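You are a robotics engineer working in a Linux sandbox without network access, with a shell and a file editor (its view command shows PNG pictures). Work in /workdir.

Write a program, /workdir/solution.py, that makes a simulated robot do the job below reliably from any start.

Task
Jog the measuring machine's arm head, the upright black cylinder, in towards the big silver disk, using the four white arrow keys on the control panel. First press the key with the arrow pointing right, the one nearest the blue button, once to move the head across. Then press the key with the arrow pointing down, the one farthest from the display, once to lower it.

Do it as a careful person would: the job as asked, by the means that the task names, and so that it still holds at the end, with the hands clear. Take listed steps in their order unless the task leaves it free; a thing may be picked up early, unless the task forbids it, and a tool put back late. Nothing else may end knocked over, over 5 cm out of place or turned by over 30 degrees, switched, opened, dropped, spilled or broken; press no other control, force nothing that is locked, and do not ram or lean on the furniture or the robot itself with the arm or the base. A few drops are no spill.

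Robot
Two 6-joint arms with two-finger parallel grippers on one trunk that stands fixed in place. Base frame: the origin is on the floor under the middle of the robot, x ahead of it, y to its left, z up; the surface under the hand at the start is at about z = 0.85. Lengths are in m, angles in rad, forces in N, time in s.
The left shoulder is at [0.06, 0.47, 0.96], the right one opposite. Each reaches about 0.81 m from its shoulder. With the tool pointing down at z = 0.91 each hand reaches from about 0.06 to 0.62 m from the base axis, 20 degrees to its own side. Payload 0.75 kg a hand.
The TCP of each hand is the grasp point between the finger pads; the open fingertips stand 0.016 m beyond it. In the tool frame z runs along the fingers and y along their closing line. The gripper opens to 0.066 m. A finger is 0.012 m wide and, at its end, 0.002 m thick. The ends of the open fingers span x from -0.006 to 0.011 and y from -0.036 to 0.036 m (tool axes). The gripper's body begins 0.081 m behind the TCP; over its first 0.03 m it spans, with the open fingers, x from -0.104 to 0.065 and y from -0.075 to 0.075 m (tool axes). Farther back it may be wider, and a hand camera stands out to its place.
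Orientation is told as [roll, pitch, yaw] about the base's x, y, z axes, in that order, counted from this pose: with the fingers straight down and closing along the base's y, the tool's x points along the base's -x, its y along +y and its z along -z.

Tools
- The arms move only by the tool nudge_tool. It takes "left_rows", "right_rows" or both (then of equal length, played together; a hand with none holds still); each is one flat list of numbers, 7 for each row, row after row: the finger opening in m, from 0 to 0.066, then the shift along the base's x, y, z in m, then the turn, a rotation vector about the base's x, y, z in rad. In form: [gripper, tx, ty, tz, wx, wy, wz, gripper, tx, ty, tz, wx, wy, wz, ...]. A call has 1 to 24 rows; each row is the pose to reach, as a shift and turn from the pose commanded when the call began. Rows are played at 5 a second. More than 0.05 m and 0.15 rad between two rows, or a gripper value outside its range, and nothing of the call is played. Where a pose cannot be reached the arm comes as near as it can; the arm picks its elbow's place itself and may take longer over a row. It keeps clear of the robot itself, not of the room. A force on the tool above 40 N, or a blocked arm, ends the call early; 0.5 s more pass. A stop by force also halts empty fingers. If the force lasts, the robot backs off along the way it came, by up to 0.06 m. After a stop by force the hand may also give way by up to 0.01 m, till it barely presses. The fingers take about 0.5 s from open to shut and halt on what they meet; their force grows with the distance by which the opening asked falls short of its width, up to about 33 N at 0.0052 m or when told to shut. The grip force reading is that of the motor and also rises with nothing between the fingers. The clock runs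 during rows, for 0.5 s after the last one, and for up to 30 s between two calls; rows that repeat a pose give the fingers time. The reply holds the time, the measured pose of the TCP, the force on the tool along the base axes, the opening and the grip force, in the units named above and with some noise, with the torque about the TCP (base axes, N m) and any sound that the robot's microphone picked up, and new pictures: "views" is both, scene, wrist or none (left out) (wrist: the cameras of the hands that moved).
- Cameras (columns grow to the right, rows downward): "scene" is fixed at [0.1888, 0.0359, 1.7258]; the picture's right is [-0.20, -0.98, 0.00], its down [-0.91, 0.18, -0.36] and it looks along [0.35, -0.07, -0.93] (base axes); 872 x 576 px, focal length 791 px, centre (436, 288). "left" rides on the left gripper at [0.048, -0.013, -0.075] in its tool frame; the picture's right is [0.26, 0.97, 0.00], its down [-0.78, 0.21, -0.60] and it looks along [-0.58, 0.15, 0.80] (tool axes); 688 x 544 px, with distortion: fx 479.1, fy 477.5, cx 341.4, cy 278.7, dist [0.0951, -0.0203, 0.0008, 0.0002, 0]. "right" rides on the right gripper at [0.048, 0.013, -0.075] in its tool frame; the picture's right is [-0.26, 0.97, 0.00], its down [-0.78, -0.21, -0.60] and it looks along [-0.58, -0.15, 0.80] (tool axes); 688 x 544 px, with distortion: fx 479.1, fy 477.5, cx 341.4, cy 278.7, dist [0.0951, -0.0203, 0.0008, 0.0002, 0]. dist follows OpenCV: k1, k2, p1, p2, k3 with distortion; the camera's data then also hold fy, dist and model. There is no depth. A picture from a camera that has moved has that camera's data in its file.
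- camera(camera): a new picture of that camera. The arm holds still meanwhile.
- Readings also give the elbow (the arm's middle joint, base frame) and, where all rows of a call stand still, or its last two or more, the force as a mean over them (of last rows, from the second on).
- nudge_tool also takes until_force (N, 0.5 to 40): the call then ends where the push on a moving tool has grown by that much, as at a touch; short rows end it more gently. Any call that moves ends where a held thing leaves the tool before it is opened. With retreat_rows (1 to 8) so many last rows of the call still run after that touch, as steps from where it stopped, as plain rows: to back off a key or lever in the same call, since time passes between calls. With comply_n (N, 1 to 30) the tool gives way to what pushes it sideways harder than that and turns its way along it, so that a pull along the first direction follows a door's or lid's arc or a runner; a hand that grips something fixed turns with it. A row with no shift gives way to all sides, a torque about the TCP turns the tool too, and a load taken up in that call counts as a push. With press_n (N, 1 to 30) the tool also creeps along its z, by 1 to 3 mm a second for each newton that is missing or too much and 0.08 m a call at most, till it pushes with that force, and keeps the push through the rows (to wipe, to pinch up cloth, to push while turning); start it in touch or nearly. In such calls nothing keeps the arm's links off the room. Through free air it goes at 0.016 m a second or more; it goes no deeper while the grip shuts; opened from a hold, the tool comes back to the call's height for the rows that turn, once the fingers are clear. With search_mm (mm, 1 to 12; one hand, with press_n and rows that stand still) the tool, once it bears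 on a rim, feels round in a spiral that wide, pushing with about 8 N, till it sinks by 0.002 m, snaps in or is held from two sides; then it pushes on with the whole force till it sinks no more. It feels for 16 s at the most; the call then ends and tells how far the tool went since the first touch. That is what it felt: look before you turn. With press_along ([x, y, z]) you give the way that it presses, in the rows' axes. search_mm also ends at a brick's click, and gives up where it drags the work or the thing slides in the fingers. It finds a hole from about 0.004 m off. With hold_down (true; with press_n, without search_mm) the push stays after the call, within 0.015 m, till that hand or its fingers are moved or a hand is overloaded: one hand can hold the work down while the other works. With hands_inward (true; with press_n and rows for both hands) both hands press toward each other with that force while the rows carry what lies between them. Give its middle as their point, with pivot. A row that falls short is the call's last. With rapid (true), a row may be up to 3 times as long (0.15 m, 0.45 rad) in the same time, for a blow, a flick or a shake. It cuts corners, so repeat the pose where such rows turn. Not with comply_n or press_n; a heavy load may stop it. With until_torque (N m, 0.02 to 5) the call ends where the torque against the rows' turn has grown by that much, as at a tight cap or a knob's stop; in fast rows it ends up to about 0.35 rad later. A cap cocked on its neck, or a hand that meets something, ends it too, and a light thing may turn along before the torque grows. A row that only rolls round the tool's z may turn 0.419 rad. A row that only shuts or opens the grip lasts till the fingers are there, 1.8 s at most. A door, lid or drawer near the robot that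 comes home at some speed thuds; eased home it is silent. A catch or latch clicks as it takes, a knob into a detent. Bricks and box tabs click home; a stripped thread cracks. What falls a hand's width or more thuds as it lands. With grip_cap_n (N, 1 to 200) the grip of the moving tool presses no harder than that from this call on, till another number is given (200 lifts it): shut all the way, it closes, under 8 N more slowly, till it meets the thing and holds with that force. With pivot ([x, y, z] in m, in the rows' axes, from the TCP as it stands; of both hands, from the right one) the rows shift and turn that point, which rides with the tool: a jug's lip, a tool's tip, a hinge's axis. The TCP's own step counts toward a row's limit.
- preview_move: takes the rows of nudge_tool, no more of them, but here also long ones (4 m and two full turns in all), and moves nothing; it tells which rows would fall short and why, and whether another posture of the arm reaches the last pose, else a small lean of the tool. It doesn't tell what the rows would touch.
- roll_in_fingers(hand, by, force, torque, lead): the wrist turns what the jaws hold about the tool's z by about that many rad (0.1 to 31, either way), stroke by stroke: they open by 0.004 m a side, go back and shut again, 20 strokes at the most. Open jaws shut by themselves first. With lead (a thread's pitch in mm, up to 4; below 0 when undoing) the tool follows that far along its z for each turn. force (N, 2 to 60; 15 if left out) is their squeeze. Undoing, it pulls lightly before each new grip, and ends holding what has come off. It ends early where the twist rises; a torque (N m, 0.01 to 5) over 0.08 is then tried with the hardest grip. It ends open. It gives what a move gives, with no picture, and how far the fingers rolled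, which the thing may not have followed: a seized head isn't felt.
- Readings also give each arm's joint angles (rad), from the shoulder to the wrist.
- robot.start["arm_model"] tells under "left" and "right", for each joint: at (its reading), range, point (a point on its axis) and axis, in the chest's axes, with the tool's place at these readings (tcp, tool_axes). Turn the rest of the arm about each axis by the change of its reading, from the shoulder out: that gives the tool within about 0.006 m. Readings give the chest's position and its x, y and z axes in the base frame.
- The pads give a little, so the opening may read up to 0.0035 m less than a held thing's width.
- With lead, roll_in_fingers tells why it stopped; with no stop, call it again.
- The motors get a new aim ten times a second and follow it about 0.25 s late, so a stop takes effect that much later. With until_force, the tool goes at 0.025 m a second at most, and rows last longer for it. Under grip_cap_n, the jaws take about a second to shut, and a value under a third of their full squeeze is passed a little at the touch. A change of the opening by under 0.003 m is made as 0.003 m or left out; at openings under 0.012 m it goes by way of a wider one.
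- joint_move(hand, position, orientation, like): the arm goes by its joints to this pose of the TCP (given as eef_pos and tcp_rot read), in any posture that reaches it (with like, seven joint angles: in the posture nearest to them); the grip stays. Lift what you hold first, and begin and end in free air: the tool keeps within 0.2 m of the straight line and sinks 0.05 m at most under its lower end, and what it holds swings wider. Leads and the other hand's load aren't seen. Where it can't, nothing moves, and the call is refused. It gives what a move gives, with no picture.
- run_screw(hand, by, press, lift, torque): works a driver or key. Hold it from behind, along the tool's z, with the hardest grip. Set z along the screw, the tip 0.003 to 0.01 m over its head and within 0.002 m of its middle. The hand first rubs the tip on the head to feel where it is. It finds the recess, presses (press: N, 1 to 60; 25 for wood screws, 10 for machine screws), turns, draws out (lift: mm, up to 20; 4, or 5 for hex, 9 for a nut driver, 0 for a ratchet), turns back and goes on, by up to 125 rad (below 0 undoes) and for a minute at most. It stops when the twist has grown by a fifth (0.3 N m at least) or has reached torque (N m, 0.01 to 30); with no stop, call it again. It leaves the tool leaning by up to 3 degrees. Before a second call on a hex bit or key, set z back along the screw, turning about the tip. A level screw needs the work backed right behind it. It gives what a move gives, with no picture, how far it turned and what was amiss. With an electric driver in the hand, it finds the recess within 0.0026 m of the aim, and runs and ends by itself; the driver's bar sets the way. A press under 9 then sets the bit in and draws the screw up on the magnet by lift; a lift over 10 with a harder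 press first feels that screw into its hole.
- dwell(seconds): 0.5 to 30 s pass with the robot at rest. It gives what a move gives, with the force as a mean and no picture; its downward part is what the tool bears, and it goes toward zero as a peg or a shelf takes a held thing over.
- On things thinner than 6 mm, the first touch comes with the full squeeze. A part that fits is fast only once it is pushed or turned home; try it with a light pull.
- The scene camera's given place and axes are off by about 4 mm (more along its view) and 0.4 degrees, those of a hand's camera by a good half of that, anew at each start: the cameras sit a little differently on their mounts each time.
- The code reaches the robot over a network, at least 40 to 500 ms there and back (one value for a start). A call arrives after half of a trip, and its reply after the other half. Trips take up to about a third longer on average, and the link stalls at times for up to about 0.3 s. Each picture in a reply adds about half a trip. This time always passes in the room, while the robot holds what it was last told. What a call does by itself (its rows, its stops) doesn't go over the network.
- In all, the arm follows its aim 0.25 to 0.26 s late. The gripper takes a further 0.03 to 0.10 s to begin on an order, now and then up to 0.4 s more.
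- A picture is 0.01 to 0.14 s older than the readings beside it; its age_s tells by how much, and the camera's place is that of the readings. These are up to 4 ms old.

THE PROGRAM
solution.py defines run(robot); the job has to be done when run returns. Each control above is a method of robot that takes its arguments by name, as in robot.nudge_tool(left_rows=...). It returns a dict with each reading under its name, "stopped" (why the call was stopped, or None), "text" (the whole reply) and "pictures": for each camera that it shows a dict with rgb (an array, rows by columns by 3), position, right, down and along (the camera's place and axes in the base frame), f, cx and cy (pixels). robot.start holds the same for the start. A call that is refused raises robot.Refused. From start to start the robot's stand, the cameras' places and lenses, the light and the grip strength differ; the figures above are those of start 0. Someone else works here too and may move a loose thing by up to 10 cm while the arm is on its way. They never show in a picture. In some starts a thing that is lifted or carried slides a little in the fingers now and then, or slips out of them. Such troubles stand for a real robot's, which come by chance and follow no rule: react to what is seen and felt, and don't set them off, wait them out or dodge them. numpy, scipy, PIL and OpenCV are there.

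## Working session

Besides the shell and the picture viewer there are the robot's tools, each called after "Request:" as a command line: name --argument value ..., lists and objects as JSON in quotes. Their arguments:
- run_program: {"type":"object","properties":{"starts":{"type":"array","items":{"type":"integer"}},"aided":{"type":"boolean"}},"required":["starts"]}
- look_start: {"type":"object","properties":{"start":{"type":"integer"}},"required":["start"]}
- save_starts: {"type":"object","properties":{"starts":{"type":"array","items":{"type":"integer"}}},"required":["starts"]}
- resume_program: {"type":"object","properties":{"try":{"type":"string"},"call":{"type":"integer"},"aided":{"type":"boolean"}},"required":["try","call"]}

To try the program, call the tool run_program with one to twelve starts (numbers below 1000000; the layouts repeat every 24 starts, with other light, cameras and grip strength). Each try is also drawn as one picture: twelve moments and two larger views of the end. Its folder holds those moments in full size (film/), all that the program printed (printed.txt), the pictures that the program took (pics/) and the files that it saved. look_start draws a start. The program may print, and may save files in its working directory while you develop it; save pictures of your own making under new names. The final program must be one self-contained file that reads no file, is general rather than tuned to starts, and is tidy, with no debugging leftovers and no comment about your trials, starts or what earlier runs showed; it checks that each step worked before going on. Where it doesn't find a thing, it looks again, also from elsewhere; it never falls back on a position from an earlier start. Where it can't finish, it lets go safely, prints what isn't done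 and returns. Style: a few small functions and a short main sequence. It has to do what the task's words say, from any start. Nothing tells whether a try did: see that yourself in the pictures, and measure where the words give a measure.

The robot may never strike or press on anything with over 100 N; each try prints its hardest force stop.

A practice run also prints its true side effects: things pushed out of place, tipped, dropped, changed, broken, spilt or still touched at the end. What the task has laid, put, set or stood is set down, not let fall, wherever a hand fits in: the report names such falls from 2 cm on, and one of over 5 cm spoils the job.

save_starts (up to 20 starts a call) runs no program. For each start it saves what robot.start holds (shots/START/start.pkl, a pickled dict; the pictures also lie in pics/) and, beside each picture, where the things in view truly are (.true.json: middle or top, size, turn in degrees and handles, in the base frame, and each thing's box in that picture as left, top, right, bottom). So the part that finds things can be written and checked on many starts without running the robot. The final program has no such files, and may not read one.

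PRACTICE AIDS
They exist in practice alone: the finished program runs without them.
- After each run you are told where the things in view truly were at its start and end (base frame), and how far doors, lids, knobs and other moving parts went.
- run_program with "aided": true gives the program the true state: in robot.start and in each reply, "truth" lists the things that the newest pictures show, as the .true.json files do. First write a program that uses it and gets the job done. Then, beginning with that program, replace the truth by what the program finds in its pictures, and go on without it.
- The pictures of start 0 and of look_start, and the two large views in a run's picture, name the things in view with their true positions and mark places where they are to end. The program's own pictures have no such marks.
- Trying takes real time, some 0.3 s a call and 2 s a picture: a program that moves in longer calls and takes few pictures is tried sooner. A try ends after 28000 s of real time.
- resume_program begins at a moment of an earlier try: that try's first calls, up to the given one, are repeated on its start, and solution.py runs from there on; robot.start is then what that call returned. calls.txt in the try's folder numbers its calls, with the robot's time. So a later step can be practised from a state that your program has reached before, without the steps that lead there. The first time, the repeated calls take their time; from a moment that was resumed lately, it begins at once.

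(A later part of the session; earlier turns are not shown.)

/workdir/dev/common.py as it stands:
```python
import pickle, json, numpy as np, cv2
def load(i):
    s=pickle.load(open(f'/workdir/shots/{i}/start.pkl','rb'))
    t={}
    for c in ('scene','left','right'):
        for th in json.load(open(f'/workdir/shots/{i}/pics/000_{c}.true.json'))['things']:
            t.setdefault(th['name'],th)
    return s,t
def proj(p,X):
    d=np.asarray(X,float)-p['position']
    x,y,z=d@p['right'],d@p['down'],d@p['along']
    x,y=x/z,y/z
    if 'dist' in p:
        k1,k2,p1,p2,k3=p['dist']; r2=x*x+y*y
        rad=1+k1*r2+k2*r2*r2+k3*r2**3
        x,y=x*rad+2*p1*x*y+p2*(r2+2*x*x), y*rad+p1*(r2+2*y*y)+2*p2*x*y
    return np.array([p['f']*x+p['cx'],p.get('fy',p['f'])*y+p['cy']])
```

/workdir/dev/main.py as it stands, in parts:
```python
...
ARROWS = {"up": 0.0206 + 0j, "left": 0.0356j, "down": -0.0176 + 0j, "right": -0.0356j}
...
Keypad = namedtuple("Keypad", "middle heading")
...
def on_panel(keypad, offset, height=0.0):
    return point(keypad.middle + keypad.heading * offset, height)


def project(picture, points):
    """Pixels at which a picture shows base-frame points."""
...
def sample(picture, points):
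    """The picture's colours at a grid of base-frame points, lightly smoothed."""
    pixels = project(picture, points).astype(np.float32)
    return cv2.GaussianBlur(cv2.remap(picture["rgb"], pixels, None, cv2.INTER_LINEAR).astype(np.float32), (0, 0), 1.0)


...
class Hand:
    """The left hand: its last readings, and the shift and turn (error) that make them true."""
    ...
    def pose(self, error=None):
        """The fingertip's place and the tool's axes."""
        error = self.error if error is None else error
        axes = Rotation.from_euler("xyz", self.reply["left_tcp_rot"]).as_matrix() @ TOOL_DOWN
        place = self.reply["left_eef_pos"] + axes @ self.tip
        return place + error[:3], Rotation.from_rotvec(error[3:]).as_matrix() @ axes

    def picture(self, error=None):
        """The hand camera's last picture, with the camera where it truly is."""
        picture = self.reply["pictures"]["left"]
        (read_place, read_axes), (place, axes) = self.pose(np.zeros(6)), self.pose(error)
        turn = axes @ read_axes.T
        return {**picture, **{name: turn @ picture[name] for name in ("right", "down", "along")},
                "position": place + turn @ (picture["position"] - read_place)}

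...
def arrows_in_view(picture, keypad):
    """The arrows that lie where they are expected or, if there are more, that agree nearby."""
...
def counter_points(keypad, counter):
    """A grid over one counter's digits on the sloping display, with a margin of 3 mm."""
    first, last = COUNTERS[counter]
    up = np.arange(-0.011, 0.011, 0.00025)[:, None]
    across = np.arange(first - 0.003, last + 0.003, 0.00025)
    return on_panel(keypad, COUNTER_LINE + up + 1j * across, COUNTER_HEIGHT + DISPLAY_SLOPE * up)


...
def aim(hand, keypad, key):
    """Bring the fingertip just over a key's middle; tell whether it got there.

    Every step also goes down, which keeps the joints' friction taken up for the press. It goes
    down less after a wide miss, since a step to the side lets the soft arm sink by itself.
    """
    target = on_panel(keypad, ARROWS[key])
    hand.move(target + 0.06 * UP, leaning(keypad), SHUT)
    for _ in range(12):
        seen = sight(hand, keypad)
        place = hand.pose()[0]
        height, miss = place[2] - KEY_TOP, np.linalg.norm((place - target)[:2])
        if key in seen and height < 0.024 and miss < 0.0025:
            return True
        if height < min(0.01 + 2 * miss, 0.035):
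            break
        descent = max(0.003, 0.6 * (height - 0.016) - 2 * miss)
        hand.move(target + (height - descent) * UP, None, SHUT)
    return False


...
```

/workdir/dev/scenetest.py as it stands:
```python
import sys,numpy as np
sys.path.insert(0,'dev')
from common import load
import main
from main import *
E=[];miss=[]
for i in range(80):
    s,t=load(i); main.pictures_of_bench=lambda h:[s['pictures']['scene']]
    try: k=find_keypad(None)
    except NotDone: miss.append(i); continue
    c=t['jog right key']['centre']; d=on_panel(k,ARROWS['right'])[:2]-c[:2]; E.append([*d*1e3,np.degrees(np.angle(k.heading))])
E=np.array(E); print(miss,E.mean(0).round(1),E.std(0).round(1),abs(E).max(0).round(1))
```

Request:
run_program --starts '[40,2]' --aided true

```text
start 40: the program ran to its end; ended at 93 s after 43 calls; force stops 0; side effects: none; picture: runs/019_start40/film.png
truly, at the start (base frame, m): jog right key middle [0.572, 0.028, 0.885], slid to -0.0 (shut 0.0, open 0.002); jog down key middle [0.554, 0.064, 0.885], slid to -0.0 (shut 0.0, open 0.002); zero key middle [0.568, -0.085, 0.885], slid to -0.0 (shut 0.0, open 0.002); measure key middle [0.568, -0.135, 0.885], slid to -0.0 (shut 0.0, open 0.002); home key middle [0.568, -0.035, 0.885], slid to -0.0 (shut 0.0, open 0.002); jog left key middle [0.572, 0.1, 0.885], slid to -0.0 (shut 0.0, open 0.002); scan key middle [0.568, -0.185, 0.885], slid to -0.0 (shut 0.0, open 0.002); speed dial middle [0.587, 0.162, 0.89], turned to 60.0 degrees (shut 0.0, open 120.0); axis dial middle [0.587, 0.258, 0.89], turned to 0.0 degrees (shut 0.0, open 120.0); jog up key middle [0.593, 0.064, 0.885], slid to -0.0 (shut 0.0, open 0.002); emergency stop middle [0.647, -0.178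, 0.905], slid to -0.0 (shut 0.0, open 0.006); mains switch middle [0.657, 0.255, 0.89], turned to 90.0 degrees (shut 0.0, open 90.0)
truly, at the end (base frame, m): jog right key middle [0.572, 0.028, 0.885], slid to -0.0 (shut 0.0, open 0.002); jog down key middle [0.554, 0.064, 0.885], slid to -0.0 (shut 0.0, open 0.002); scan key middle [0.568, -0.185, 0.885], slid to -0.0 (shut 0.0, open 0.002); alumina sample middle [0.577, -0.339, 0.859], turned -90.0 degrees; graphite sample middle [0.577, -0.401, 0.86], turned -90.0 degrees; measure key middle [0.568, -0.135, 0.885], slid to -0.0 (shut 0.0, open 0.002); jog left key middle [0.572, 0.1, 0.885], slid to -0.0 (shut 0.0, open 0.002); speed dial middle [0.587, 0.162, 0.89], turned to 60.0 degrees (shut 0.0, open 120.0); sample tray middle [0.608, -0.37, 0.854], turned -90.0 degrees; zero key middle [0.568, -0.085, 0.885], slid to -0.0 (shut 0.0, open 0.002); jog up key middle [0.593, 0.064, 0.885], slid to -0.0 (shut 0.0, open 0.002); axis dial middle [0.587, 0.258, 0.89], turned to 0.0 degrees (shut 0.0, open 120.0); home key middle [0.568, -0.035, 0.885], slid to -0.0 (shut 0.0, open 0.002); emergency stop middle [0.647, -0.178, 0.905], slid to -0.0 (shut 0.0, open 0.006); steel sample middle [0.639, -0.308, 0.858], turned -90.0 degrees; brass sample middle [0.639, -0.37, 0.859], turned -90.0 degrees
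truly, parts that move: jog right key slides from 0 (shut) to 2 (open) mm: -0 at the start, -0 to -0 on the way, -0 at the end; jog down key slides from 0 (shut) to 2 (open) mm: -0 at the start, -0 to -0 on the way, -0 at the end; zero key slides from 0 (shut) to 2 (open) mm: -0 at the start, -0 to -0 on the way, -0 at the end; measure key slides from 0 (shut) to 2 (open) mm: -0 at the start, -0 to -0 on the way, -0 at the end; home key slides from 0 (shut) to 2 (open) mm: -0 at the start, -0 to -0 on the way, -0 at the end; jog left key slides from 0 (shut) to 2 (open) mm: -0 at the start, -0 to -0 on the way, -0 at the end; scan key slides from 0 (shut) to 2 (open) mm: -0 at the start, -0 to -0 on the way, -0 at the end; speed dial turns from 0 (shut) to 120 (open) degrees: 60 at the start, 60 to 60 on the way, 60 at the end
wrist view 0 [np.complex128(0.618+0.052j)] 1
keypad (0.618+0.052j) -10.7
aim True 2:55 3:30 3:22 3:22
diff 0.09
aim True 2:73 1:55 3:31 3:30 3:27 3:27 3:28 3:23
diff 0.81
Pressed the right key (clicks heard: 1); the X counter moved.
STOP stopped in row 1 (left hand): the force on the tool changed  ['left']
aim False 4:138 0:137 0:77 4:42 3:12
diff 0.07
aim True 2:76 2:53 4:39 4:36 4:34 4:27 4:28 4:28 4:24 3:21
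diff 0.92
Pressed the down key (clicks heard: 1); the Z counter moved.

start 2: the program ran to its end; ended at 75 s after 37 calls; force stops 0; side effects: none; picture: runs/019_start2/film.png
truly, at the start (base frame, m): jog right key middle [0.522, 0.028, 0.885], slid to -0.0 (shut 0.0, open 0.002); jog down key middle [0.504, 0.064, 0.885], slid to -0.0 (shut 0.0, open 0.002); speed dial middle [0.537, 0.162, 0.89], turned to 60.0 degrees (shut 0.0, open 120.0); jog left key middle [0.522, 0.1, 0.885], slid to -0.0 (shut 0.0, open 0.002); zero key middle [0.518, -0.085, 0.885], slid to -0.0 (shut 0.0, open 0.002); home key middle [0.518, -0.035, 0.885], slid to -0.0 (shut 0.0, open 0.002); axis dial middle [0.537, 0.258, 0.89], turned to 0.0 degrees (shut 0.0, open 120.0); measure key middle [0.518, -0.135, 0.885], slid to -0.0 (shut 0.0, open 0.002); jog up key middle [0.543, 0.064, 0.885], slid to -0.0 (shut 0.0, open 0.002); scan key middle [0.518, -0.185, 0.885], slid to -0.0 (shut 0.0, open 0.002); mains switch middle [0.607, 0.255, 0.89], turned to 90.0 degrees (shut 0.0, open 90.0); emergency stop middle [0.597, -0.178, 0.905], slid to -0.0 (shut 0.0, open 0.006); alumina sample middle [0.527, -0.339, 0.859], turned -90.0 degrees
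truly, at the end (base frame, m): jog right key middle [0.522, 0.028, 0.885], slid to -0.0 (shut 0.0, open 0.002); jog down key middle [0.504, 0.064, 0.885], slid to -0.0 (shut 0.0, open 0.002); jog left key middle [0.522, 0.1, 0.885], slid to -0.0 (shut 0.0, open 0.002); speed dial middle [0.537, 0.162, 0.89], turned to 60.0 degrees (shut 0.0, open 120.0); scan key middle [0.518, -0.185, 0.885], slid to -0.0 (shut 0.0, open 0.002); jog up key middle [0.543, 0.064, 0.885], slid to -0.0 (shut 0.0, open 0.002); alumina sample middle [0.527, -0.339, 0.859], turned -90.0 degrees; measure key middle [0.518, -0.135, 0.885], slid to -0.0 (shut 0.0, open 0.002); axis dial middle [0.537, 0.258, 0.89], turned to 0.0 degrees (shut 0.0, open 120.0); home key middle [0.518, -0.035, 0.885], slid to -0.0 (shut 0.0, open 0.002); graphite sample middle [0.527, -0.401, 0.86], turned -90.0 degrees; zero key middle [0.518, -0.085, 0.885], slid to -0.0 (shut 0.0, open 0.002); sample tray middle [0.558, -0.37, 0.854], turned -90.0 degrees; emergency stop middle [0.597, -0.178, 0.905], slid to -0.0 (shut 0.0, open 0.006); steel sample middle [0.589, -0.308, 0.858], turned -90.0 degrees; brass sample middle [0.589, -0.37, 0.859], turned -90.0 degrees
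truly, parts that move: jog right key slides from 0 (shut) to 2 (open) mm: -0 at the start, -0 to -0 on the way, -0 at the end; jog down key slides from 0 (shut) to 2 (open) mm: -0 at the start, -0 to -0 on the way, -0 at the end; speed dial turns from 0 (shut) to 120 (open) degrees: 60 at the start, 60 to 60 on the way, 60 at the end; jog left key slides from 0 (shut) to 2 (open) mm: -0 at the start, -0 to -0 on the way, -0 at the end; zero key slides from 0 (shut) to 2 (open) mm: -0 at the start, -0 to -0 on the way, -0 at the end; home key slides from 0 (shut) to 2 (open) mm: -0 at the start, -0 to -0 on the way, -0 at the end; axis dial turns from 0 (shut) to 120 (open) degrees: 0 at the start, 0 to 0 on the way, 0 at the end; measure key slides from 0 (shut) to 2 (open) mm: -0 at the start, -0 to -0 on the way, -0 at the end
wrist view 0 [np.complex128(0.535+0.078j)] 1
keypad (0.535+0.078j) -9.7
aim True 2:60 1:61 2:38 3:33 3:30 3:25 3:21
diff 0.08
STOP stopped in row 1 (left hand): the force on the tool changed  ['left']
aim True 4:138 0:134 0:74 2:43 3:16 3:11
diff 0.9
Pressed the right key (clicks heard: 1); the X counter moved.
aim True 3:61 3:42 4:35 4:29 4:29 4:29 3:26 4:26 4:25 3:23
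diff 0.95
Pressed the down key (clicks heard: 1); the Z counter moved.
```

```bash
cd /workdir; sed -i 's/descent = max(0.003, /descent = max(0.004, /; s/for _ in range(12):/for _ in range(15):/' dev/main.py; sed -n '1,32p;84,400p' dev/main.py; awk 'length>120' dev/main.py; python -m pyflakes dev/main.py 2>&1 | head
```

```text
"""Jog the measuring machine's head: press the right arrow key once, then the down arrow key once.

The left hand presses with its shut fingertips, leaning outward for reach. Its camera measures
where the fingertips truly are against the keypad, and watches the display's X and Z counters.
Places on the level are complex numbers x + iy; heights count from the tops of the keys.
"""
import itertools
from collections import namedtuple

import cv2
import numpy as np
from scipy.optimize import least_squares
from scipy.spatial.transform import Rotation

# The panel's build, from the keypad's middle: real towards the display, imaginary to the left.
ARROWS = {"up": 0.0206 + 0j, "left": 0.0356j, "down": -0.0176 + 0j, "right": -0.0356j}
BLUE_BUTTON = -0.004 - 0.099j
COUNTERS = {"X": (-0.071, -0.007), "Z": (-0.151, -0.101)}  # sideways span of the digits
COUNTER_LINE, COUNTER_HEIGHT, DISPLAY_SLOPE = 0.0805, 0.017, 0.577
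KEY_TOP = 0.85 + 0.038  # bench plus panel; the hand camera measures the true distance

# The robot.
SHOULDER = np.array([0.06, 0.47, 0.96])
UP = np.array([0.0, 0.0, 1.0])
TOOL_DOWN = np.diag([-1.0, 1.0, -1.0])
CAMERA = np.array([0.048, -0.013, -0.075])  # tool frame
FINGERTIP = np.array([0.008, 0.0, 0.016])  # tool frame: the lowest edge when the hand leans
OPEN, SHUT = 0.066, 0.0
LEAN, ROLL = np.radians(40), 0.4
REST = np.array([0.28, 0.17, 1.09])

Keypad = namedtuple("Keypad", "middle heading")
    colours = sample(picture, point(places))
    grey = colours.mean(-1)
    ground = cv2.morphologyEx(grey, cv2.MORPH_CLOSE, np.ones((33, 33), np.uint8))
    triangles = [(place, moment) for darkness in (0.75, 0.55)
                 for place, full, moment in blobs(grey < darkness * ground, places, 25e-6, 110e-6)
                 if full > 0.7 and abs(moment) > 0.45]
    red, green, blue = colours.transpose(2, 0, 1)
    is_blue = (blue > 1.8 * red + 5) & (blue > 1.2 * green)
    return triangles, [place for place, full, _ in blobs(is_blue, places, 220e-6, 800e-6) if full > 0.85]


def name_arrows(triangles, keypad, within):
    """Places of the triangles that lie and point as the keypad's arrows do, by name."""
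    arrows = {}
    for name, offset in ARROWS.items():
        spoke = keypad.heading * offset
        misses = [place - keypad.middle - spoke for place, moment in triangles if abs(np.angle(moment / spoke**3)) < 0.7]
        miss = min(misses, key=abs, default=np.inf)
        if abs(miss) < within:
            arrows[name] = keypad.middle + spoke + miss
    return arrows


def diamonds(triangles):
    """Every keypad whose four arrows are among the triangles."""
    for (left, _), (right, _) in itertools.permutations(triangles, 2):
        keypad = Keypad((left + right) / 2, (left - right) / (ARROWS["left"] - ARROWS["right"]))
        if 0.75 < abs(keypad.heading) < 1.3 and len(name_arrows(triangles, keypad, 0.007)) == 4:
            yield keypad


def rows_through(steps, opening):
    """The flat rows of nudge_tool for a list of six-number steps."""
    return [float(value) for step in steps for value in (opening, *step)]


def leaning(keypad):
    """Tool axes that lean from the shoulder towards the keypad, the camera on the near side."""
    bearing = np.angle(keypad.middle - complex(*SHOULDER[:2]))
    return Rotation.from_euler("ZYZ", [bearing, -LEAN, ROLL]).as_matrix() @ TOOL_DOWN


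class Hand:
    """The left hand: its last readings, and the shift and turn (error) that make them true."""

    def __init__(self, robot):
        self.robot, self.reply = robot, robot.start
        self.tip, self.error = FINGERTIP, np.zeros(6)

    def pose(self, error=None):
        """The fingertip's place and the tool's axes."""
        error = self.error if error is None else error
        axes = Rotation.from_euler("xyz", self.reply["left_tcp_rot"]).as_matrix() @ TOOL_DOWN
        place = self.reply["left_eef_pos"] + axes @ self.tip
        return place + error[:3], Rotation.from_rotvec(error[3:]).as_matrix() @ axes

    def picture(self, error=None):
        """The hand camera's last picture, with the camera where it truly is."""
        picture = self.reply["pictures"]["left"]
        (read_place, read_axes), (place, axes) = self.pose(np.zeros(6)), self.pose(error)
        turn = axes @ read_axes.T
        return {**picture, **{name: turn @ picture[name] for name in ("right", "down", "along")},
                "position": place + turn @ (picture["position"] - read_place)}

    def play(self, steps, opening, **options):
        self.reply = self.robot.nudge_tool(left_rows=rows_through(steps, opening), **options)

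    def move(self, place, axes, opening, views="wrist"):
        """Take the fingertip straight to a place, turning to the axes (None: no turn), and settle."""
        now, now_axes = self.pose()
        axes = now_axes if axes is None else axes
        shift = place - now - (axes - now_axes) @ self.tip
        turn = Rotation.from_matrix(axes @ now_axes.T).as_rotvec()
        count = min(22, 1 + int(max(np.linalg.norm(shift) / 0.025, np.linalg.norm(turn) / 0.1)))
        shares = np.minimum(np.arange(1, count + 3) / count, 1)
        self.play(np.outer(shares, np.r_[shift, turn]), opening, views=views)

    def swing(self, heights):
        """Lower or raise the shut hand from the shoulder alone.

        No joint then works against another, which would make a key bounce under the fingertip.
        """
        lever = self.reply["left_eef_pos"] - SHOULDER
        axis = np.cross(lever, UP)
        turns = np.outer(heights, axis / (axis @ axis))
        self.play(np.c_[Rotation.from_rotvec(turns).apply(lever) - lever, turns], SHUT)

    def rise(self):
        """Go up until the fingertip is clear of the controls."""
        for _ in range(3):
            if self.pose()[0][2] < KEY_TOP + 0.04:
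                self.swing([0.03, 0.06, 0.06])


def make_room(hand):
    """Draw the idle right hand aside, out of the left hand's way and the cameras' view."""
    aside = -0.30 - hand.reply["right_eef_pos"][1]
    if aside < 0:
        steps = np.outer(np.linspace(0.1, 1, 10), [0, aside, 0, 0, 0, 0])
        hand.reply = hand.robot.nudge_tool(right_rows=rows_through(steps, OPEN))


def finger_corner(picture, near, direction):
    """The pixel of the dark finger near a pixel that lies farthest in a direction."""
    left, top = np.maximum(near.astype(int) - 60, 0)
    window = cv2.cvtColor(picture["rgb"][top:top + 110, left:left + 120], cv2.COLOR_RGB2GRAY)
    dark = cv2.threshold(cv2.GaussianBlur(window, (0, 0), 1.0), 0, 1, cv2.THRESH_BINARY_INV | cv2.THRESH_OTSU)[1]
    _, labels, stats, _ = cv2.connectedComponentsWithStats(dark)
    pixels = np.argwhere(labels == 1 + stats[1:, cv2.CC_STAT_AREA].argmax())[:, ::-1] + [left, top]
    reach = pixels @ direction
    return pixels[reach > reach.max() - 1].mean(0)


def measure_fingertip(hand):
    """Place the fingertip by the open fingers' corners, since the camera sits a little off."""
    for shift in ([0, 0, 0], [-0.02, 0, -0.04], [0, 0.07, 0], [0.03, -0.04, -0.06]):
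        hand.move(REST + shift, TOOL_DOWN, OPEN)
        picture, (place, axes) = hand.picture(), hand.pose()
        corners = place + np.outer([-0.5, 0.5], hand.reply["left_opening"] * axes[:, 1])
        seen = [finger_corner(picture, near, direction)
                for near, direction in zip(project(picture, corners), ([0.8, -0.6], [-0.6, -0.8]))]
        fit = least_squares(lambda off: (project(picture, corners + axes @ off) - seen).ravel(), np.zeros(3))
        if np.linalg.norm(fit.fun) < 4 and np.linalg.norm(fit.x) < 0.018:
            hand.tip = hand.tip + fit.x
            return


def pictures_of_bench(hand):
    """Pictures to search: the scene as it is, then with the hand aside, then from the hand."""
    yield hand.robot.camera(camera="scene")["pictures"]["scene"]
    hand.move(REST + [-0.05, 0.17, 0], TOOL_DOWN, OPEN, views="scene")
    yield hand.reply["pictures"]["scene"]
    for place in (0.36 + 0.06j, 0.42 + 0.12j, 0.34 - 0.03j, 0.40 + 0.22j):
        hand.move(point(place, 0.19), leaning(Keypad(place + 0.15, 1)), OPEN)
        yield hand.picture()


def find_keypad(hand):
    """The diamond of arrow keys that has the blue button beside its right arrow."""
    for picture in pictures_of_bench(hand):
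        triangles, discs = find_marks(picture, 0.55 + 0j, 0.35)
        for middle, heading in diamonds(triangles):
            if any(abs(disc - middle - heading * BLUE_BUTTON) < 0.015 for disc in discs):
                return Keypad(middle, heading / abs(heading))
    raise NotDone("the arrow keys were not found")


def arrows_in_view(picture, keypad):
    """The arrows that lie where they are expected or, if there are more, that agree nearby."""
    triangles, _ = find_marks(picture, keypad.middle, 0.13)
    guesses = [guess for guess in diamonds(triangles) if abs(np.angle(guess.heading / keypad.heading)) < 0.5]
    middles = [place - keypad.heading * offset for place, _ in triangles for offset in ARROWS.values()]
    guesses += [Keypad(middle, keypad.heading) for middle in middles if abs(middle - keypad.middle) < 0.05]
    groups = [name_arrows(triangles, guess, 0.007) for guess in guesses]
    return max([name_arrows(triangles, keypad, 0.007)] + [group for group in groups if len(group) > 1], key=len)


def sight(hand, keypad):
    """Correct the hand's pose by the arrows that its camera sees; return their names."""
    for _ in range(2):
        arrows = arrows_in_view(hand.picture(), keypad)
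        if not arrows:
            break
        pixels = project(hand.picture(), point(list(arrows.values())))
        points = on_panel(keypad, np.array([ARROWS[name] for name in arrows]))
        doubt = np.repeat((0.03, 0.15) if len(arrows) == 4 else (0.002, 0.01), 3)

        def misfit(error):
            return np.r_[2 * (project(hand.picture(error), points) - pixels).ravel(), (error - hand.error) / doubt]

        hand.error = least_squares(misfit, hand.error, x_scale=doubt).x
    return set(arrows)


def counter_points(keypad, counter):
    """A grid over one counter's digits on the sloping display, with a margin of 3 mm."""
    first, last = COUNTERS[counter]
    up = np.arange(-0.011, 0.011, 0.00025)[:, None]
    across = np.arange(first - 0.003, last + 0.003, 0.00025)
    return on_panel(keypad, COUNTER_LINE + up + 1j * across, COUNTER_HEIGHT + DISPLAY_SLOPE * up)


def read_counter(hand, keypad, counter):
    """A straightened picture (0 dark, 1 lit) of one counter, taken between the open fingers."""
    axes = leaning(keypad)
    view = axes @ (FINGERTIP - CAMERA) / np.linalg.norm(FINGERTIP - CAMERA)
    points = counter_points(keypad, counter)
    focus = on_panel(keypad, 0.05 - 0.055j)  # between the keypad and the counters
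    for distance in (0.25, 0.25, 0.28, 0.22, 0.31):
        hand.move(focus - distance * view, axes, OPEN)
        if len(sight(hand, keypad)) < 4:
            continue
        picture = hand.picture()
        aside = project(picture, points)[..., 0] - project(picture, hand.pose()[0])[0]
        green = sample(picture, points)[..., 1]
        dark, lit = np.percentile(green, [10, 97])
        if -145 < aside.min() and aside.max() < 118 and lit > 1.8 * dark:
            return (green - dark) / (lit - dark)
    raise NotDone(f"the {counter} counter could not be seen")


def difference(before, after):
    """The greatest difference between two pictures of a counter, once they are lined up."""
    before, after = (cv2.GaussianBlur(digits.astype(np.float32), (0, 0), 3) for digits in (before, after))
    digits = before[10:-10, 10:-10]
    left, top = cv2.minMaxLoc(cv2.matchTemplate(after, digits, cv2.TM_CCOEFF_NORMED))[3]
    return abs(after[top:top + digits.shape[0], left:left + digits.shape[1]] - digits).max()


def aim(hand, keypad, key):
    """Bring the fingertip just over a key's middle; tell whether it got there.

    Every step also goes down, which keeps the joints' friction taken up for the press. It goes
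    down less after a wide miss, since a step to the side lets the soft arm sink by itself.
    """
    target = on_panel(keypad, ARROWS[key])
    hand.move(target + 0.06 * UP, leaning(keypad), SHUT)
    for _ in range(15):
        seen = sight(hand, keypad)
        place = hand.pose()[0]
        height, miss = place[2] - KEY_TOP, np.linalg.norm((place - target)[:2])
        if key in seen and height < 0.024 and miss < 0.0025:
            return True
        if height < min(0.01 + 2 * miss, 0.035):
            break
        descent = max(0.004, 0.6 * (height - 0.016) - 2 * miss)
        hand.move(target + (height - descent) * UP, None, SHUT)
    return False


def tap(hand, overtravel):
    """Press and lift off in one call, as the head runs while a key is held; count the clicks.

    The soft arm turns the overtravel into a light push.
    """
    depth = hand.pose()[0][2] - KEY_TOP + overtravel
    down = np.linspace(0, -depth, 2 + int(depth / 0.006))[1:]
    hand.swing(np.r_[down, 0.035 * np.arange(5) - depth])
    return hand.reply["text"].count("click")


def jog(hand, keypad, key, counter):
    """Press a key once and see its counter change; try again only if the key did not go down."""
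    before = read_counter(hand, keypad, counter)
    for overtravel in (0.024, 0.028, 0.032, 0.036, 0.04):
        clicks = tap(hand, overtravel) if aim(hand, keypad, key) else 0
        hand.rise()
        if difference(before, read_counter(hand, keypad, counter)) > 0.35:
            print(f"Pressed the {key} key (clicks heard: {clicks}); the {counter} counter moved.")
            return
        if clicks:
            raise NotDone(f"a key clicked, but the {counter} counter did not move")
    raise NotDone(f"the {key} key could not be pressed")


def run(robot):
    hand = Hand(robot)
    try:
        make_room(hand)
        measure_fingertip(hand)
        keypad = find_keypad(hand)
        jog(hand, keypad, "right", "X")
        jog(hand, keypad, "down", "Z")
    except (NotDone, robot.Refused) as trouble:
        print(f"The job is not done: {trouble}.")
    hand.rise()
    hand.move(REST, TOOL_DOWN, SHUT, views="none")
        misses = [place - keypad.middle - spoke for place, moment in triangles if abs(np.angle(moment / spoke**3)) < 0.7]
python3.13: No module named pyflakes
```

```bash
cd /workdir; python - <<'E'
p='/workdir/dev/main.py'
s=open(p).read()
s=s.replace('''        misses = [place - keypad.middle - spoke for place, moment in triangles if abs(np.angle(moment / spoke**3)) < 0.7]
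        miss = min(misses, key=abs, default=np.inf)
        if abs(miss) < within:
            arrows[name] = keypad.middle + spoke + miss
''','''        expected = keypad.middle + spoke
        alike = [place for place, moment in triangles
                 if abs(place - expected) < within and abs(np.angle(moment / spoke**3)) < 0.7]
        if alike:
            arrows[name] = min(alike, key=lambda place: abs(place - expected))
''')
s=s.replace('''    """Place the fingertip by the open fingers' corners, since the camera sits a little off."""
''','''    """Refine the fingertip's place by the open fingers' corners, as the camera sits a little off."""
''')
open(p,'w').write(s)
E
python - <<'E'
import pickle,sys,glob,numpy as np
sys.path.insert(0,'/workdir/dev')
from main import *
class R: start=None
M={'X':[],'Z':[]}
for r in sorted(glob.glob('/workdir/runs/01[056]_start*')):
    cs=iter('XZ-'); c=next(cs)
    for l in pickle.load(open(r+'/log.pkl','rb')):
        if l[0]=='diff': c=next(cs)
        if l[0]=='sight' and l[1]['left_opening']>.05:
            h=Hand(R); h.reply,h.error,h.tip=l[1:4]; kp=Keypad(*l[4]); pic=h.picture(); P=counter_points(kp,c)
            t=project(pic,h.pose()[0]); a=project(pic,P)-t; g=sample(pic,P)[...,1]; d,li=np.percentile(g,[10,97])
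            ar=project(pic,on_panel(kp,np.array(list(ARROWS.values()))))
            M[c].append([a[...,0].min(),a[...,0].max(),a[...,1].min(),a[...,1].max(),li/d,len(arrows_in_view(pic,kp)),ar[:,1].min(),(ar-t)[:,0].max(),(ar-t)[:,1].max()])
np.set_printoptions(suppress=True,linewidth=150)
for c in M: m=np.array(M[c]); print(c,len(m)); print(m.min(0).round(1)); print(m.mean(0).round(1)); print(m.max(0).round(1))
E
cp dev/main.py solution.py; python dev/scenetest.py
```

```text
X 44
[-44.5  43.3 -17.5  36.6   4.6   4.   67.9 110.2 -49.9]
[-15.2  73.3  11.8  65.8   6.7   4.  109.5 146.9 -16.3]
[  7.5  97.6  48.  100.1  10.9   4.  152.8 178.3  20. ]
Z 44
[-120.8  -58.5  -37.6    9.3    5.3    4.    62.6  128.9  -43.3]
[-105.2  -43.8  -12.4   33.4    7.7    4.   109.9  145.1  -16.1]
[-87.5 -27.8   8.7  54.5  13.4   4.  138.8 167.1   4.6]
[48] [-0.1 -0.3  0.1] [4.3 4.2 0.2] [11.5 12.6  0.6]
```

Request:
run_program --starts '[1001,2114,3227,4340,5453,6566,7679,8792,9905,11018,12131,13244]'

```text
start 1001: the program ran to its end; ended at 39 s after 22 calls; force stops 0; side effects: none; picture: runs/020_start1001/film.png
truly, at the start (base frame, m): jog right key middle [0.522, 0.028, 0.885], slid to -0.0 (shut 0.0, open 0.002); jog down key middle [0.504, 0.064, 0.885], slid to -0.0 (shut 0.0, open 0.002); zero key middle [0.518, -0.085, 0.885], slid to -0.0 (shut 0.0, open 0.002); speed dial middle [0.537, 0.162, 0.89], turned to 60.0 degrees (shut 0.0, open 120.0); home key middle [0.518, -0.035, 0.885], slid to -0.0 (shut 0.0, open 0.002); axis dial middle [0.537, 0.258, 0.89], turned to 0.0 degrees (shut 0.0, open 120.0); measure key middle [0.518, -0.135, 0.885], slid to -0.0 (shut 0.0, open 0.002); jog left key middle [0.522, 0.1, 0.885], slid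 to -0.0 (shut 0.0, open 0.002); scan key middle [0.518, -0.185, 0.885], slid to -0.0 (shut 0.0, open 0.002); jog up key middle [0.543, 0.064, 0.885], slid to -0.0 (shut 0.0, open 0.002); mains switch middle [0.607, 0.255, 0.89], turned to 90.0 degrees (shut 0.0, open 90.0); emergency stop middle [0.597, -0.178, 0.905], slid to -0.0 (shut 0.0, open 0.006); alumina sample middle [0.527, -0.339, 0.859], turned -90.0 degrees
truly, at the end (base frame, m): jog right key middle [0.522, 0.028, 0.885], slid to -0.0 (shut 0.0, open 0.002); jog down key middle [0.504, 0.064, 0.885], slid to -0.0 (shut 0.0, open 0.002); jog left key middle [0.522, 0.1, 0.885], slid to -0.0 (shut 0.0, open 0.002); speed dial middle [0.537, 0.162, 0.89], turned to 60.0 degrees (shut 0.0, open 120.0); axis dial middle [0.537, 0.258, 0.89], turned to 0.0 degrees (shut 0.0, open 120.0); scan key middle [0.518, -0.185, 0.885], slid to -0.0 (shut 0.0, open 0.002); jog up key middle [0.543, 0.064, 0.885], slid to -0.0 (shut 0.0, open 0.002); alumina sample middle [0.527, -0.339, 0.859], turned -90.0 degrees; graphite sample middle [0.527, -0.401, 0.86], turned -90.0 degrees; measure key middle [0.518, -0.135, 0.885], slid to -0.0 (shut 0.0, open 0.002); home key middle [0.518, -0.035, 0.885], slid to -0.0 (shut 0.0, open 0.002); sample tray middle [0.558, -0.37, 0.854], turned -90.0 degrees; zero key middle [0.518, -0.085, 0.885], slid to -0.0 (shut 0.0, open 0.002); mains switch middle [0.607, 0.255, 0.89], turned to 90.0 degrees (shut 0.0, open 90.0); emergency stop middle [0.597, -0.178, 0.905], slid to -0.0 (shut 0.0, open 0.006); steel sample middle [0.589, -0.308, 0.858], turned -90.0 degrees
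truly, parts that move: jog right key slides from 0 (shut) to 2 (open) mm: -0 at the start, -0 to -0 on the way, -0 at the end; jog down key slides from 0 (shut) to 2 (open) mm: -0 at the start, -0 to -0 on the way, -0 at the end; zero key slides from 0 (shut) to 2 (open) mm: -0 at the start, -0 to -0 on the way, -0 at the end; speed dial turns from 0 (shut) to 120 (open) degrees: 60 at the start, 60 to 60 on the way, 60 at the end; home key slides from 0 (shut) to 2 (open) mm: -0 at the start, -0 to -0 on the way, -0 at the end; axis dial turns from 0 (shut) to 120 (open) degrees: 0 at the start, 0 to 0 on the way, 0 at the end; measure key slides from 0 (shut) to 2 (open) mm: -0 at the start, -0 to -0 on the way, -0 at the end; jog left key slides from 0 (shut) to 2 (open) mm: -0 at the start, -0 to -0 on the way, -0 at the end
Pressed the right key (clicks heard: 1); the X counter moved.
Pressed the down key (clicks heard: 1); the Z counter moved.

start 2114: the program ran to its end; ended at 39 s after 21 calls; force stops 0; side effects: none; picture: runs/020_start2114/film.png
truly, at the start (base frame, m): jog right key middle [0.522, 0.028, 0.885], slid to -0.0 (shut 0.0, open 0.002); jog down key middle [0.504, 0.064, 0.885], slid to -0.0 (shut 0.0, open 0.002); speed dial middle [0.537, 0.162, 0.89], turned to 60.0 degrees (shut 0.0, open 120.0); jog left key middle [0.522, 0.1, 0.885], slid to -0.0 (shut 0.0, open 0.002); axis dial middle [0.537, 0.258, 0.89], turned to 0.0 degrees (shut 0.0, open 120.0); zero key middle [0.518, -0.085, 0.885], slid to -0.0 (shut 0.0, open 0.002); measure key middle [0.518, -0.135, 0.885], slid to -0.0 (shut 0.0, open 0.002); home key middle [0.518, -0.035, 0.885], slid to -0.0 (shut 0.0, open 0.002); scan key middle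 [0.518, -0.185, 0.885], slid to -0.0 (shut 0.0, open 0.002); jog up key middle [0.543, 0.064, 0.885], slid to -0.0 (shut 0.0, open 0.002); mains switch middle [0.607, 0.255, 0.89], turned to 90.0 degrees (shut 0.0, open 90.0); emergency stop middle [0.597, -0.178, 0.905], slid to -0.0 (shut 0.0, open 0.006); alumina sample middle [0.527, -0.339, 0.859], turned -90.0 degrees
truly, at the end (base frame, m): jog right key middle [0.522, 0.028, 0.885], slid to -0.0 (shut 0.0, open 0.002); jog down key middle [0.504, 0.064, 0.885], slid to -0.0 (shut 0.0, open 0.002); jog left key middle [0.522, 0.1, 0.885], slid to -0.0 (shut 0.0, open 0.002); speed dial middle [0.537, 0.162, 0.89], turned to 60.0 degrees (shut 0.0, open 120.0); axis dial middle [0.537, 0.258, 0.89], turned to 0.0 degrees (shut 0.0, open 120.0); scan key middle [0.518, -0.185, 0.885], slid to -0.0 (shut 0.0, open 0.002); jog up key middle [0.543, 0.064, 0.885], slid to -0.0 (shut 0.0, open 0.002); alumina sample middle [0.527, -0.339, 0.859], turned -90.0 degrees; measure key middle [0.518, -0.135, 0.885], slid to -0.0 (shut 0.0, open 0.002); graphite sample middle [0.527, -0.401, 0.86], turned -90.0 degrees; home key middle [0.518, -0.035, 0.885], slid to -0.0 (shut 0.0, open 0.002); zero key middle [0.518, -0.085, 0.885], slid to -0.0 (shut 0.0, open 0.002); mains switch middle [0.607, 0.255, 0.89], turned to 90.0 degrees (shut 0.0, open 90.0); sample tray middle [0.558, -0.37, 0.854], turned -90.0 degrees; emergency stop middle [0.597, -0.178, 0.905], slid to -0.0 (shut 0.0, open 0.006); steel sample middle [0.589, -0.308, 0.858], turned -90.0 degrees
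truly, parts that move: jog right key slides from 0 (shut) to 2 (open) mm: -0 at the start, -0 to -0 on the way, -0 at the end; jog down key slides from 0 (shut) to 2 (open) mm: -0 at the start, -0 to -0 on the way, -0 at the end; speed dial turns from 0 (shut) to 120 (open) degrees: 60 at the start, 60 to 60 on the way, 60 at the end; jog left key slides from 0 (shut) to 2 (open) mm: -0 at the start, -0 to -0 on the way, -0 at the end; axis dial turns from 0 (shut) to 120 (open) degrees: 0 at the start, 0 to 0 on the way, 0 at the end; zero key slides from 0 (shut) to 2 (open) mm: -0 at the start, -0 to -0 on the way, -0 at the end; measure key slides from 0 (shut) to 2 (open) mm: -0 at the start, -0 to -0 on the way, -0 at the end; home key slides from 0 (shut) to 2 (open) mm: -0 at the start, -0 to -0 on the way, -0 at the end
Pressed the right key (clicks heard: 1); the X counter moved.
Pressed the down key (clicks heard: 1); the Z counter moved.

start 3227: the program ran to its end; ended at 46 s after 21 calls; force stops 0; side effects: none; picture: runs/020_start3227/film.png
truly, at the start (base frame, m): jog right key middle [0.522, 0.028, 0.885], slid to -0.0 (shut 0.0, open 0.002); jog down key middle [0.504, 0.064, 0.885], slid to -0.0 (shut 0.0, open 0.002); zero key middle [0.518, -0.085, 0.885], slid to -0.0 (shut 0.0, open 0.002); home key middle [0.518, -0.035, 0.885], slid to -0.0 (shut 0.0, open 0.002); measure key middle [0.518, -0.135, 0.885], slid to -0.0 (shut 0.0, open 0.002); scan key middle [0.518, -0.185, 0.885], slid to -0.0 (shut 0.0, open 0.002); jog left key middle [0.522, 0.1, 0.885], slid to -0.0 (shut 0.0, open 0.002); speed dial middle [0.537, 0.162, 0.89], turned to 60.0 degrees (shut 0.0, open 120.0); jog up key middle [0.543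, 0.064, 0.885], slid to -0.0 (shut 0.0, open 0.002); axis dial middle [0.537, 0.258, 0.89], turned to 0.0 degrees (shut 0.0, open 120.0); emergency stop middle [0.597, -0.178, 0.905], slid to -0.0 (shut 0.0, open 0.006); mains switch middle [0.607, 0.255, 0.89], turned to 90.0 degrees (shut 0.0, open 90.0); alumina sample middle [0.527, -0.339, 0.859], turned -90.0 degrees
truly, at the end (base frame, m): jog right key middle [0.522, 0.028, 0.885], slid to -0.0 (shut 0.0, open 0.002); jog down key middle [0.504, 0.064, 0.885], slid to -0.0 (shut 0.0, open 0.002); speed dial middle [0.537, 0.162, 0.89], turned to 60.0 degrees (shut 0.0, open 120.0); jog left key middle [0.522, 0.1, 0.885], slid to -0.0 (shut 0.0, open 0.002); axis dial middle [0.537, 0.258, 0.89], turned to 0.0 degrees (shut 0.0, open 120.0); scan key middle [0.518, -0.185, 0.885], slid to -0.0 (shut 0.0, open 0.002); jog up key middle [0.543, 0.064, 0.885], slid to -0.0 (shut 0.0, open 0.002); alumina sample middle [0.527, -0.339, 0.859], turned -90.0 degrees; graphite sample middle [0.527, -0.401, 0.86], turned -90.0 degrees; measure key middle [0.518, -0.135, 0.885], slid to -0.0 (shut 0.0, open 0.002); home key middle [0.518, -0.035, 0.885], slid to -0.0 (shut 0.0, open 0.002); sample tray middle [0.558, -0.37, 0.854], turned -90.0 degrees; zero key middle [0.518, -0.085, 0.885], slid to -0.0 (shut 0.0, open 0.002); emergency stop middle [0.597, -0.178, 0.905], slid to -0.0 (shut 0.0, open 0.006); steel sample middle [0.589, -0.308, 0.858], turned -90.0 degrees; brass sample middle [0.589, -0.37, 0.859], turned -90.0 degrees
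truly, parts that move: jog right key slides from 0 (shut) to 2 (open) mm: -0 at the start, -0 to -0 on the way, -0 at the end; jog down key slides from 0 (shut) to 2 (open) mm: -0 at the start, -0 to -0 on the way, -0 at the end; zero key slides from 0 (shut) to 2 (open) mm: -0 at the start, -0 to -0 on the way, -0 at the end; home key slides from 0 (shut) to 2 (open) mm: -0 at the start, -0 to -0 on the way, -0 at the end; measure key slides from 0 (shut) to 2 (open) mm: -0 at the start, -0 to -0 on the way, -0 at the end; scan key slides from 0 (shut) to 2 (open) mm: -0 at the start, -0 to -0 on the way, -0 at the end; jog left key slides from 0 (shut) to 2 (open) mm: -0 at the start, -0 to -0 on the way, -0 at the end; speed dial turns from 0 (shut) to 120 (open) degrees: 60 at the start, 60 to 60 on the way, 60 at the end
Pressed the right key (clicks heard: 1); the X counter moved.
Pressed the down key (clicks heard: 1); the Z counter moved.

start 4340: the program ran to its end; ended at 39 s after 21 calls; force stops 0; side effects: none; picture: runs/020_start4340/film.png
truly, at the start (base frame, m): jog right key middle [0.522, 0.028, 0.885], slid to -0.0 (shut 0.0, open 0.002); jog down key middle [0.504, 0.064, 0.885], slid to -0.0 (shut 0.0, open 0.002); zero key middle [0.518, -0.085, 0.885], slid to -0.0 (shut 0.0, open 0.002); measure key middle [0.518, -0.135, 0.885], slid to -0.0 (shut 0.0, open 0.002); home key middle [0.518, -0.035, 0.885], slid to -0.0 (shut 0.0, open 0.002); scan key middle [0.518, -0.185, 0.885], slid to -0.0 (shut 0.0, open 0.002); jog left key middle [0.522, 0.1, 0.885], slid to -0.0 (shut 0.0, open 0.002); speed dial middle [0.537, 0.162, 0.89], turned to 60.0 degrees (shut 0.0, open 120.0); jog up key middle [0.543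, 0.064, 0.885], slid to -0.0 (shut 0.0, open 0.002); axis dial middle [0.537, 0.258, 0.89], turned to 0.0 degrees (shut 0.0, open 120.0); emergency stop middle [0.597, -0.178, 0.905], slid to -0.0 (shut 0.0, open 0.006); alumina sample middle [0.527, -0.339, 0.859], turned -90.0 degrees; mains switch middle [0.607, 0.255, 0.89], turned to 90.0 degrees (shut 0.0, open 90.0)
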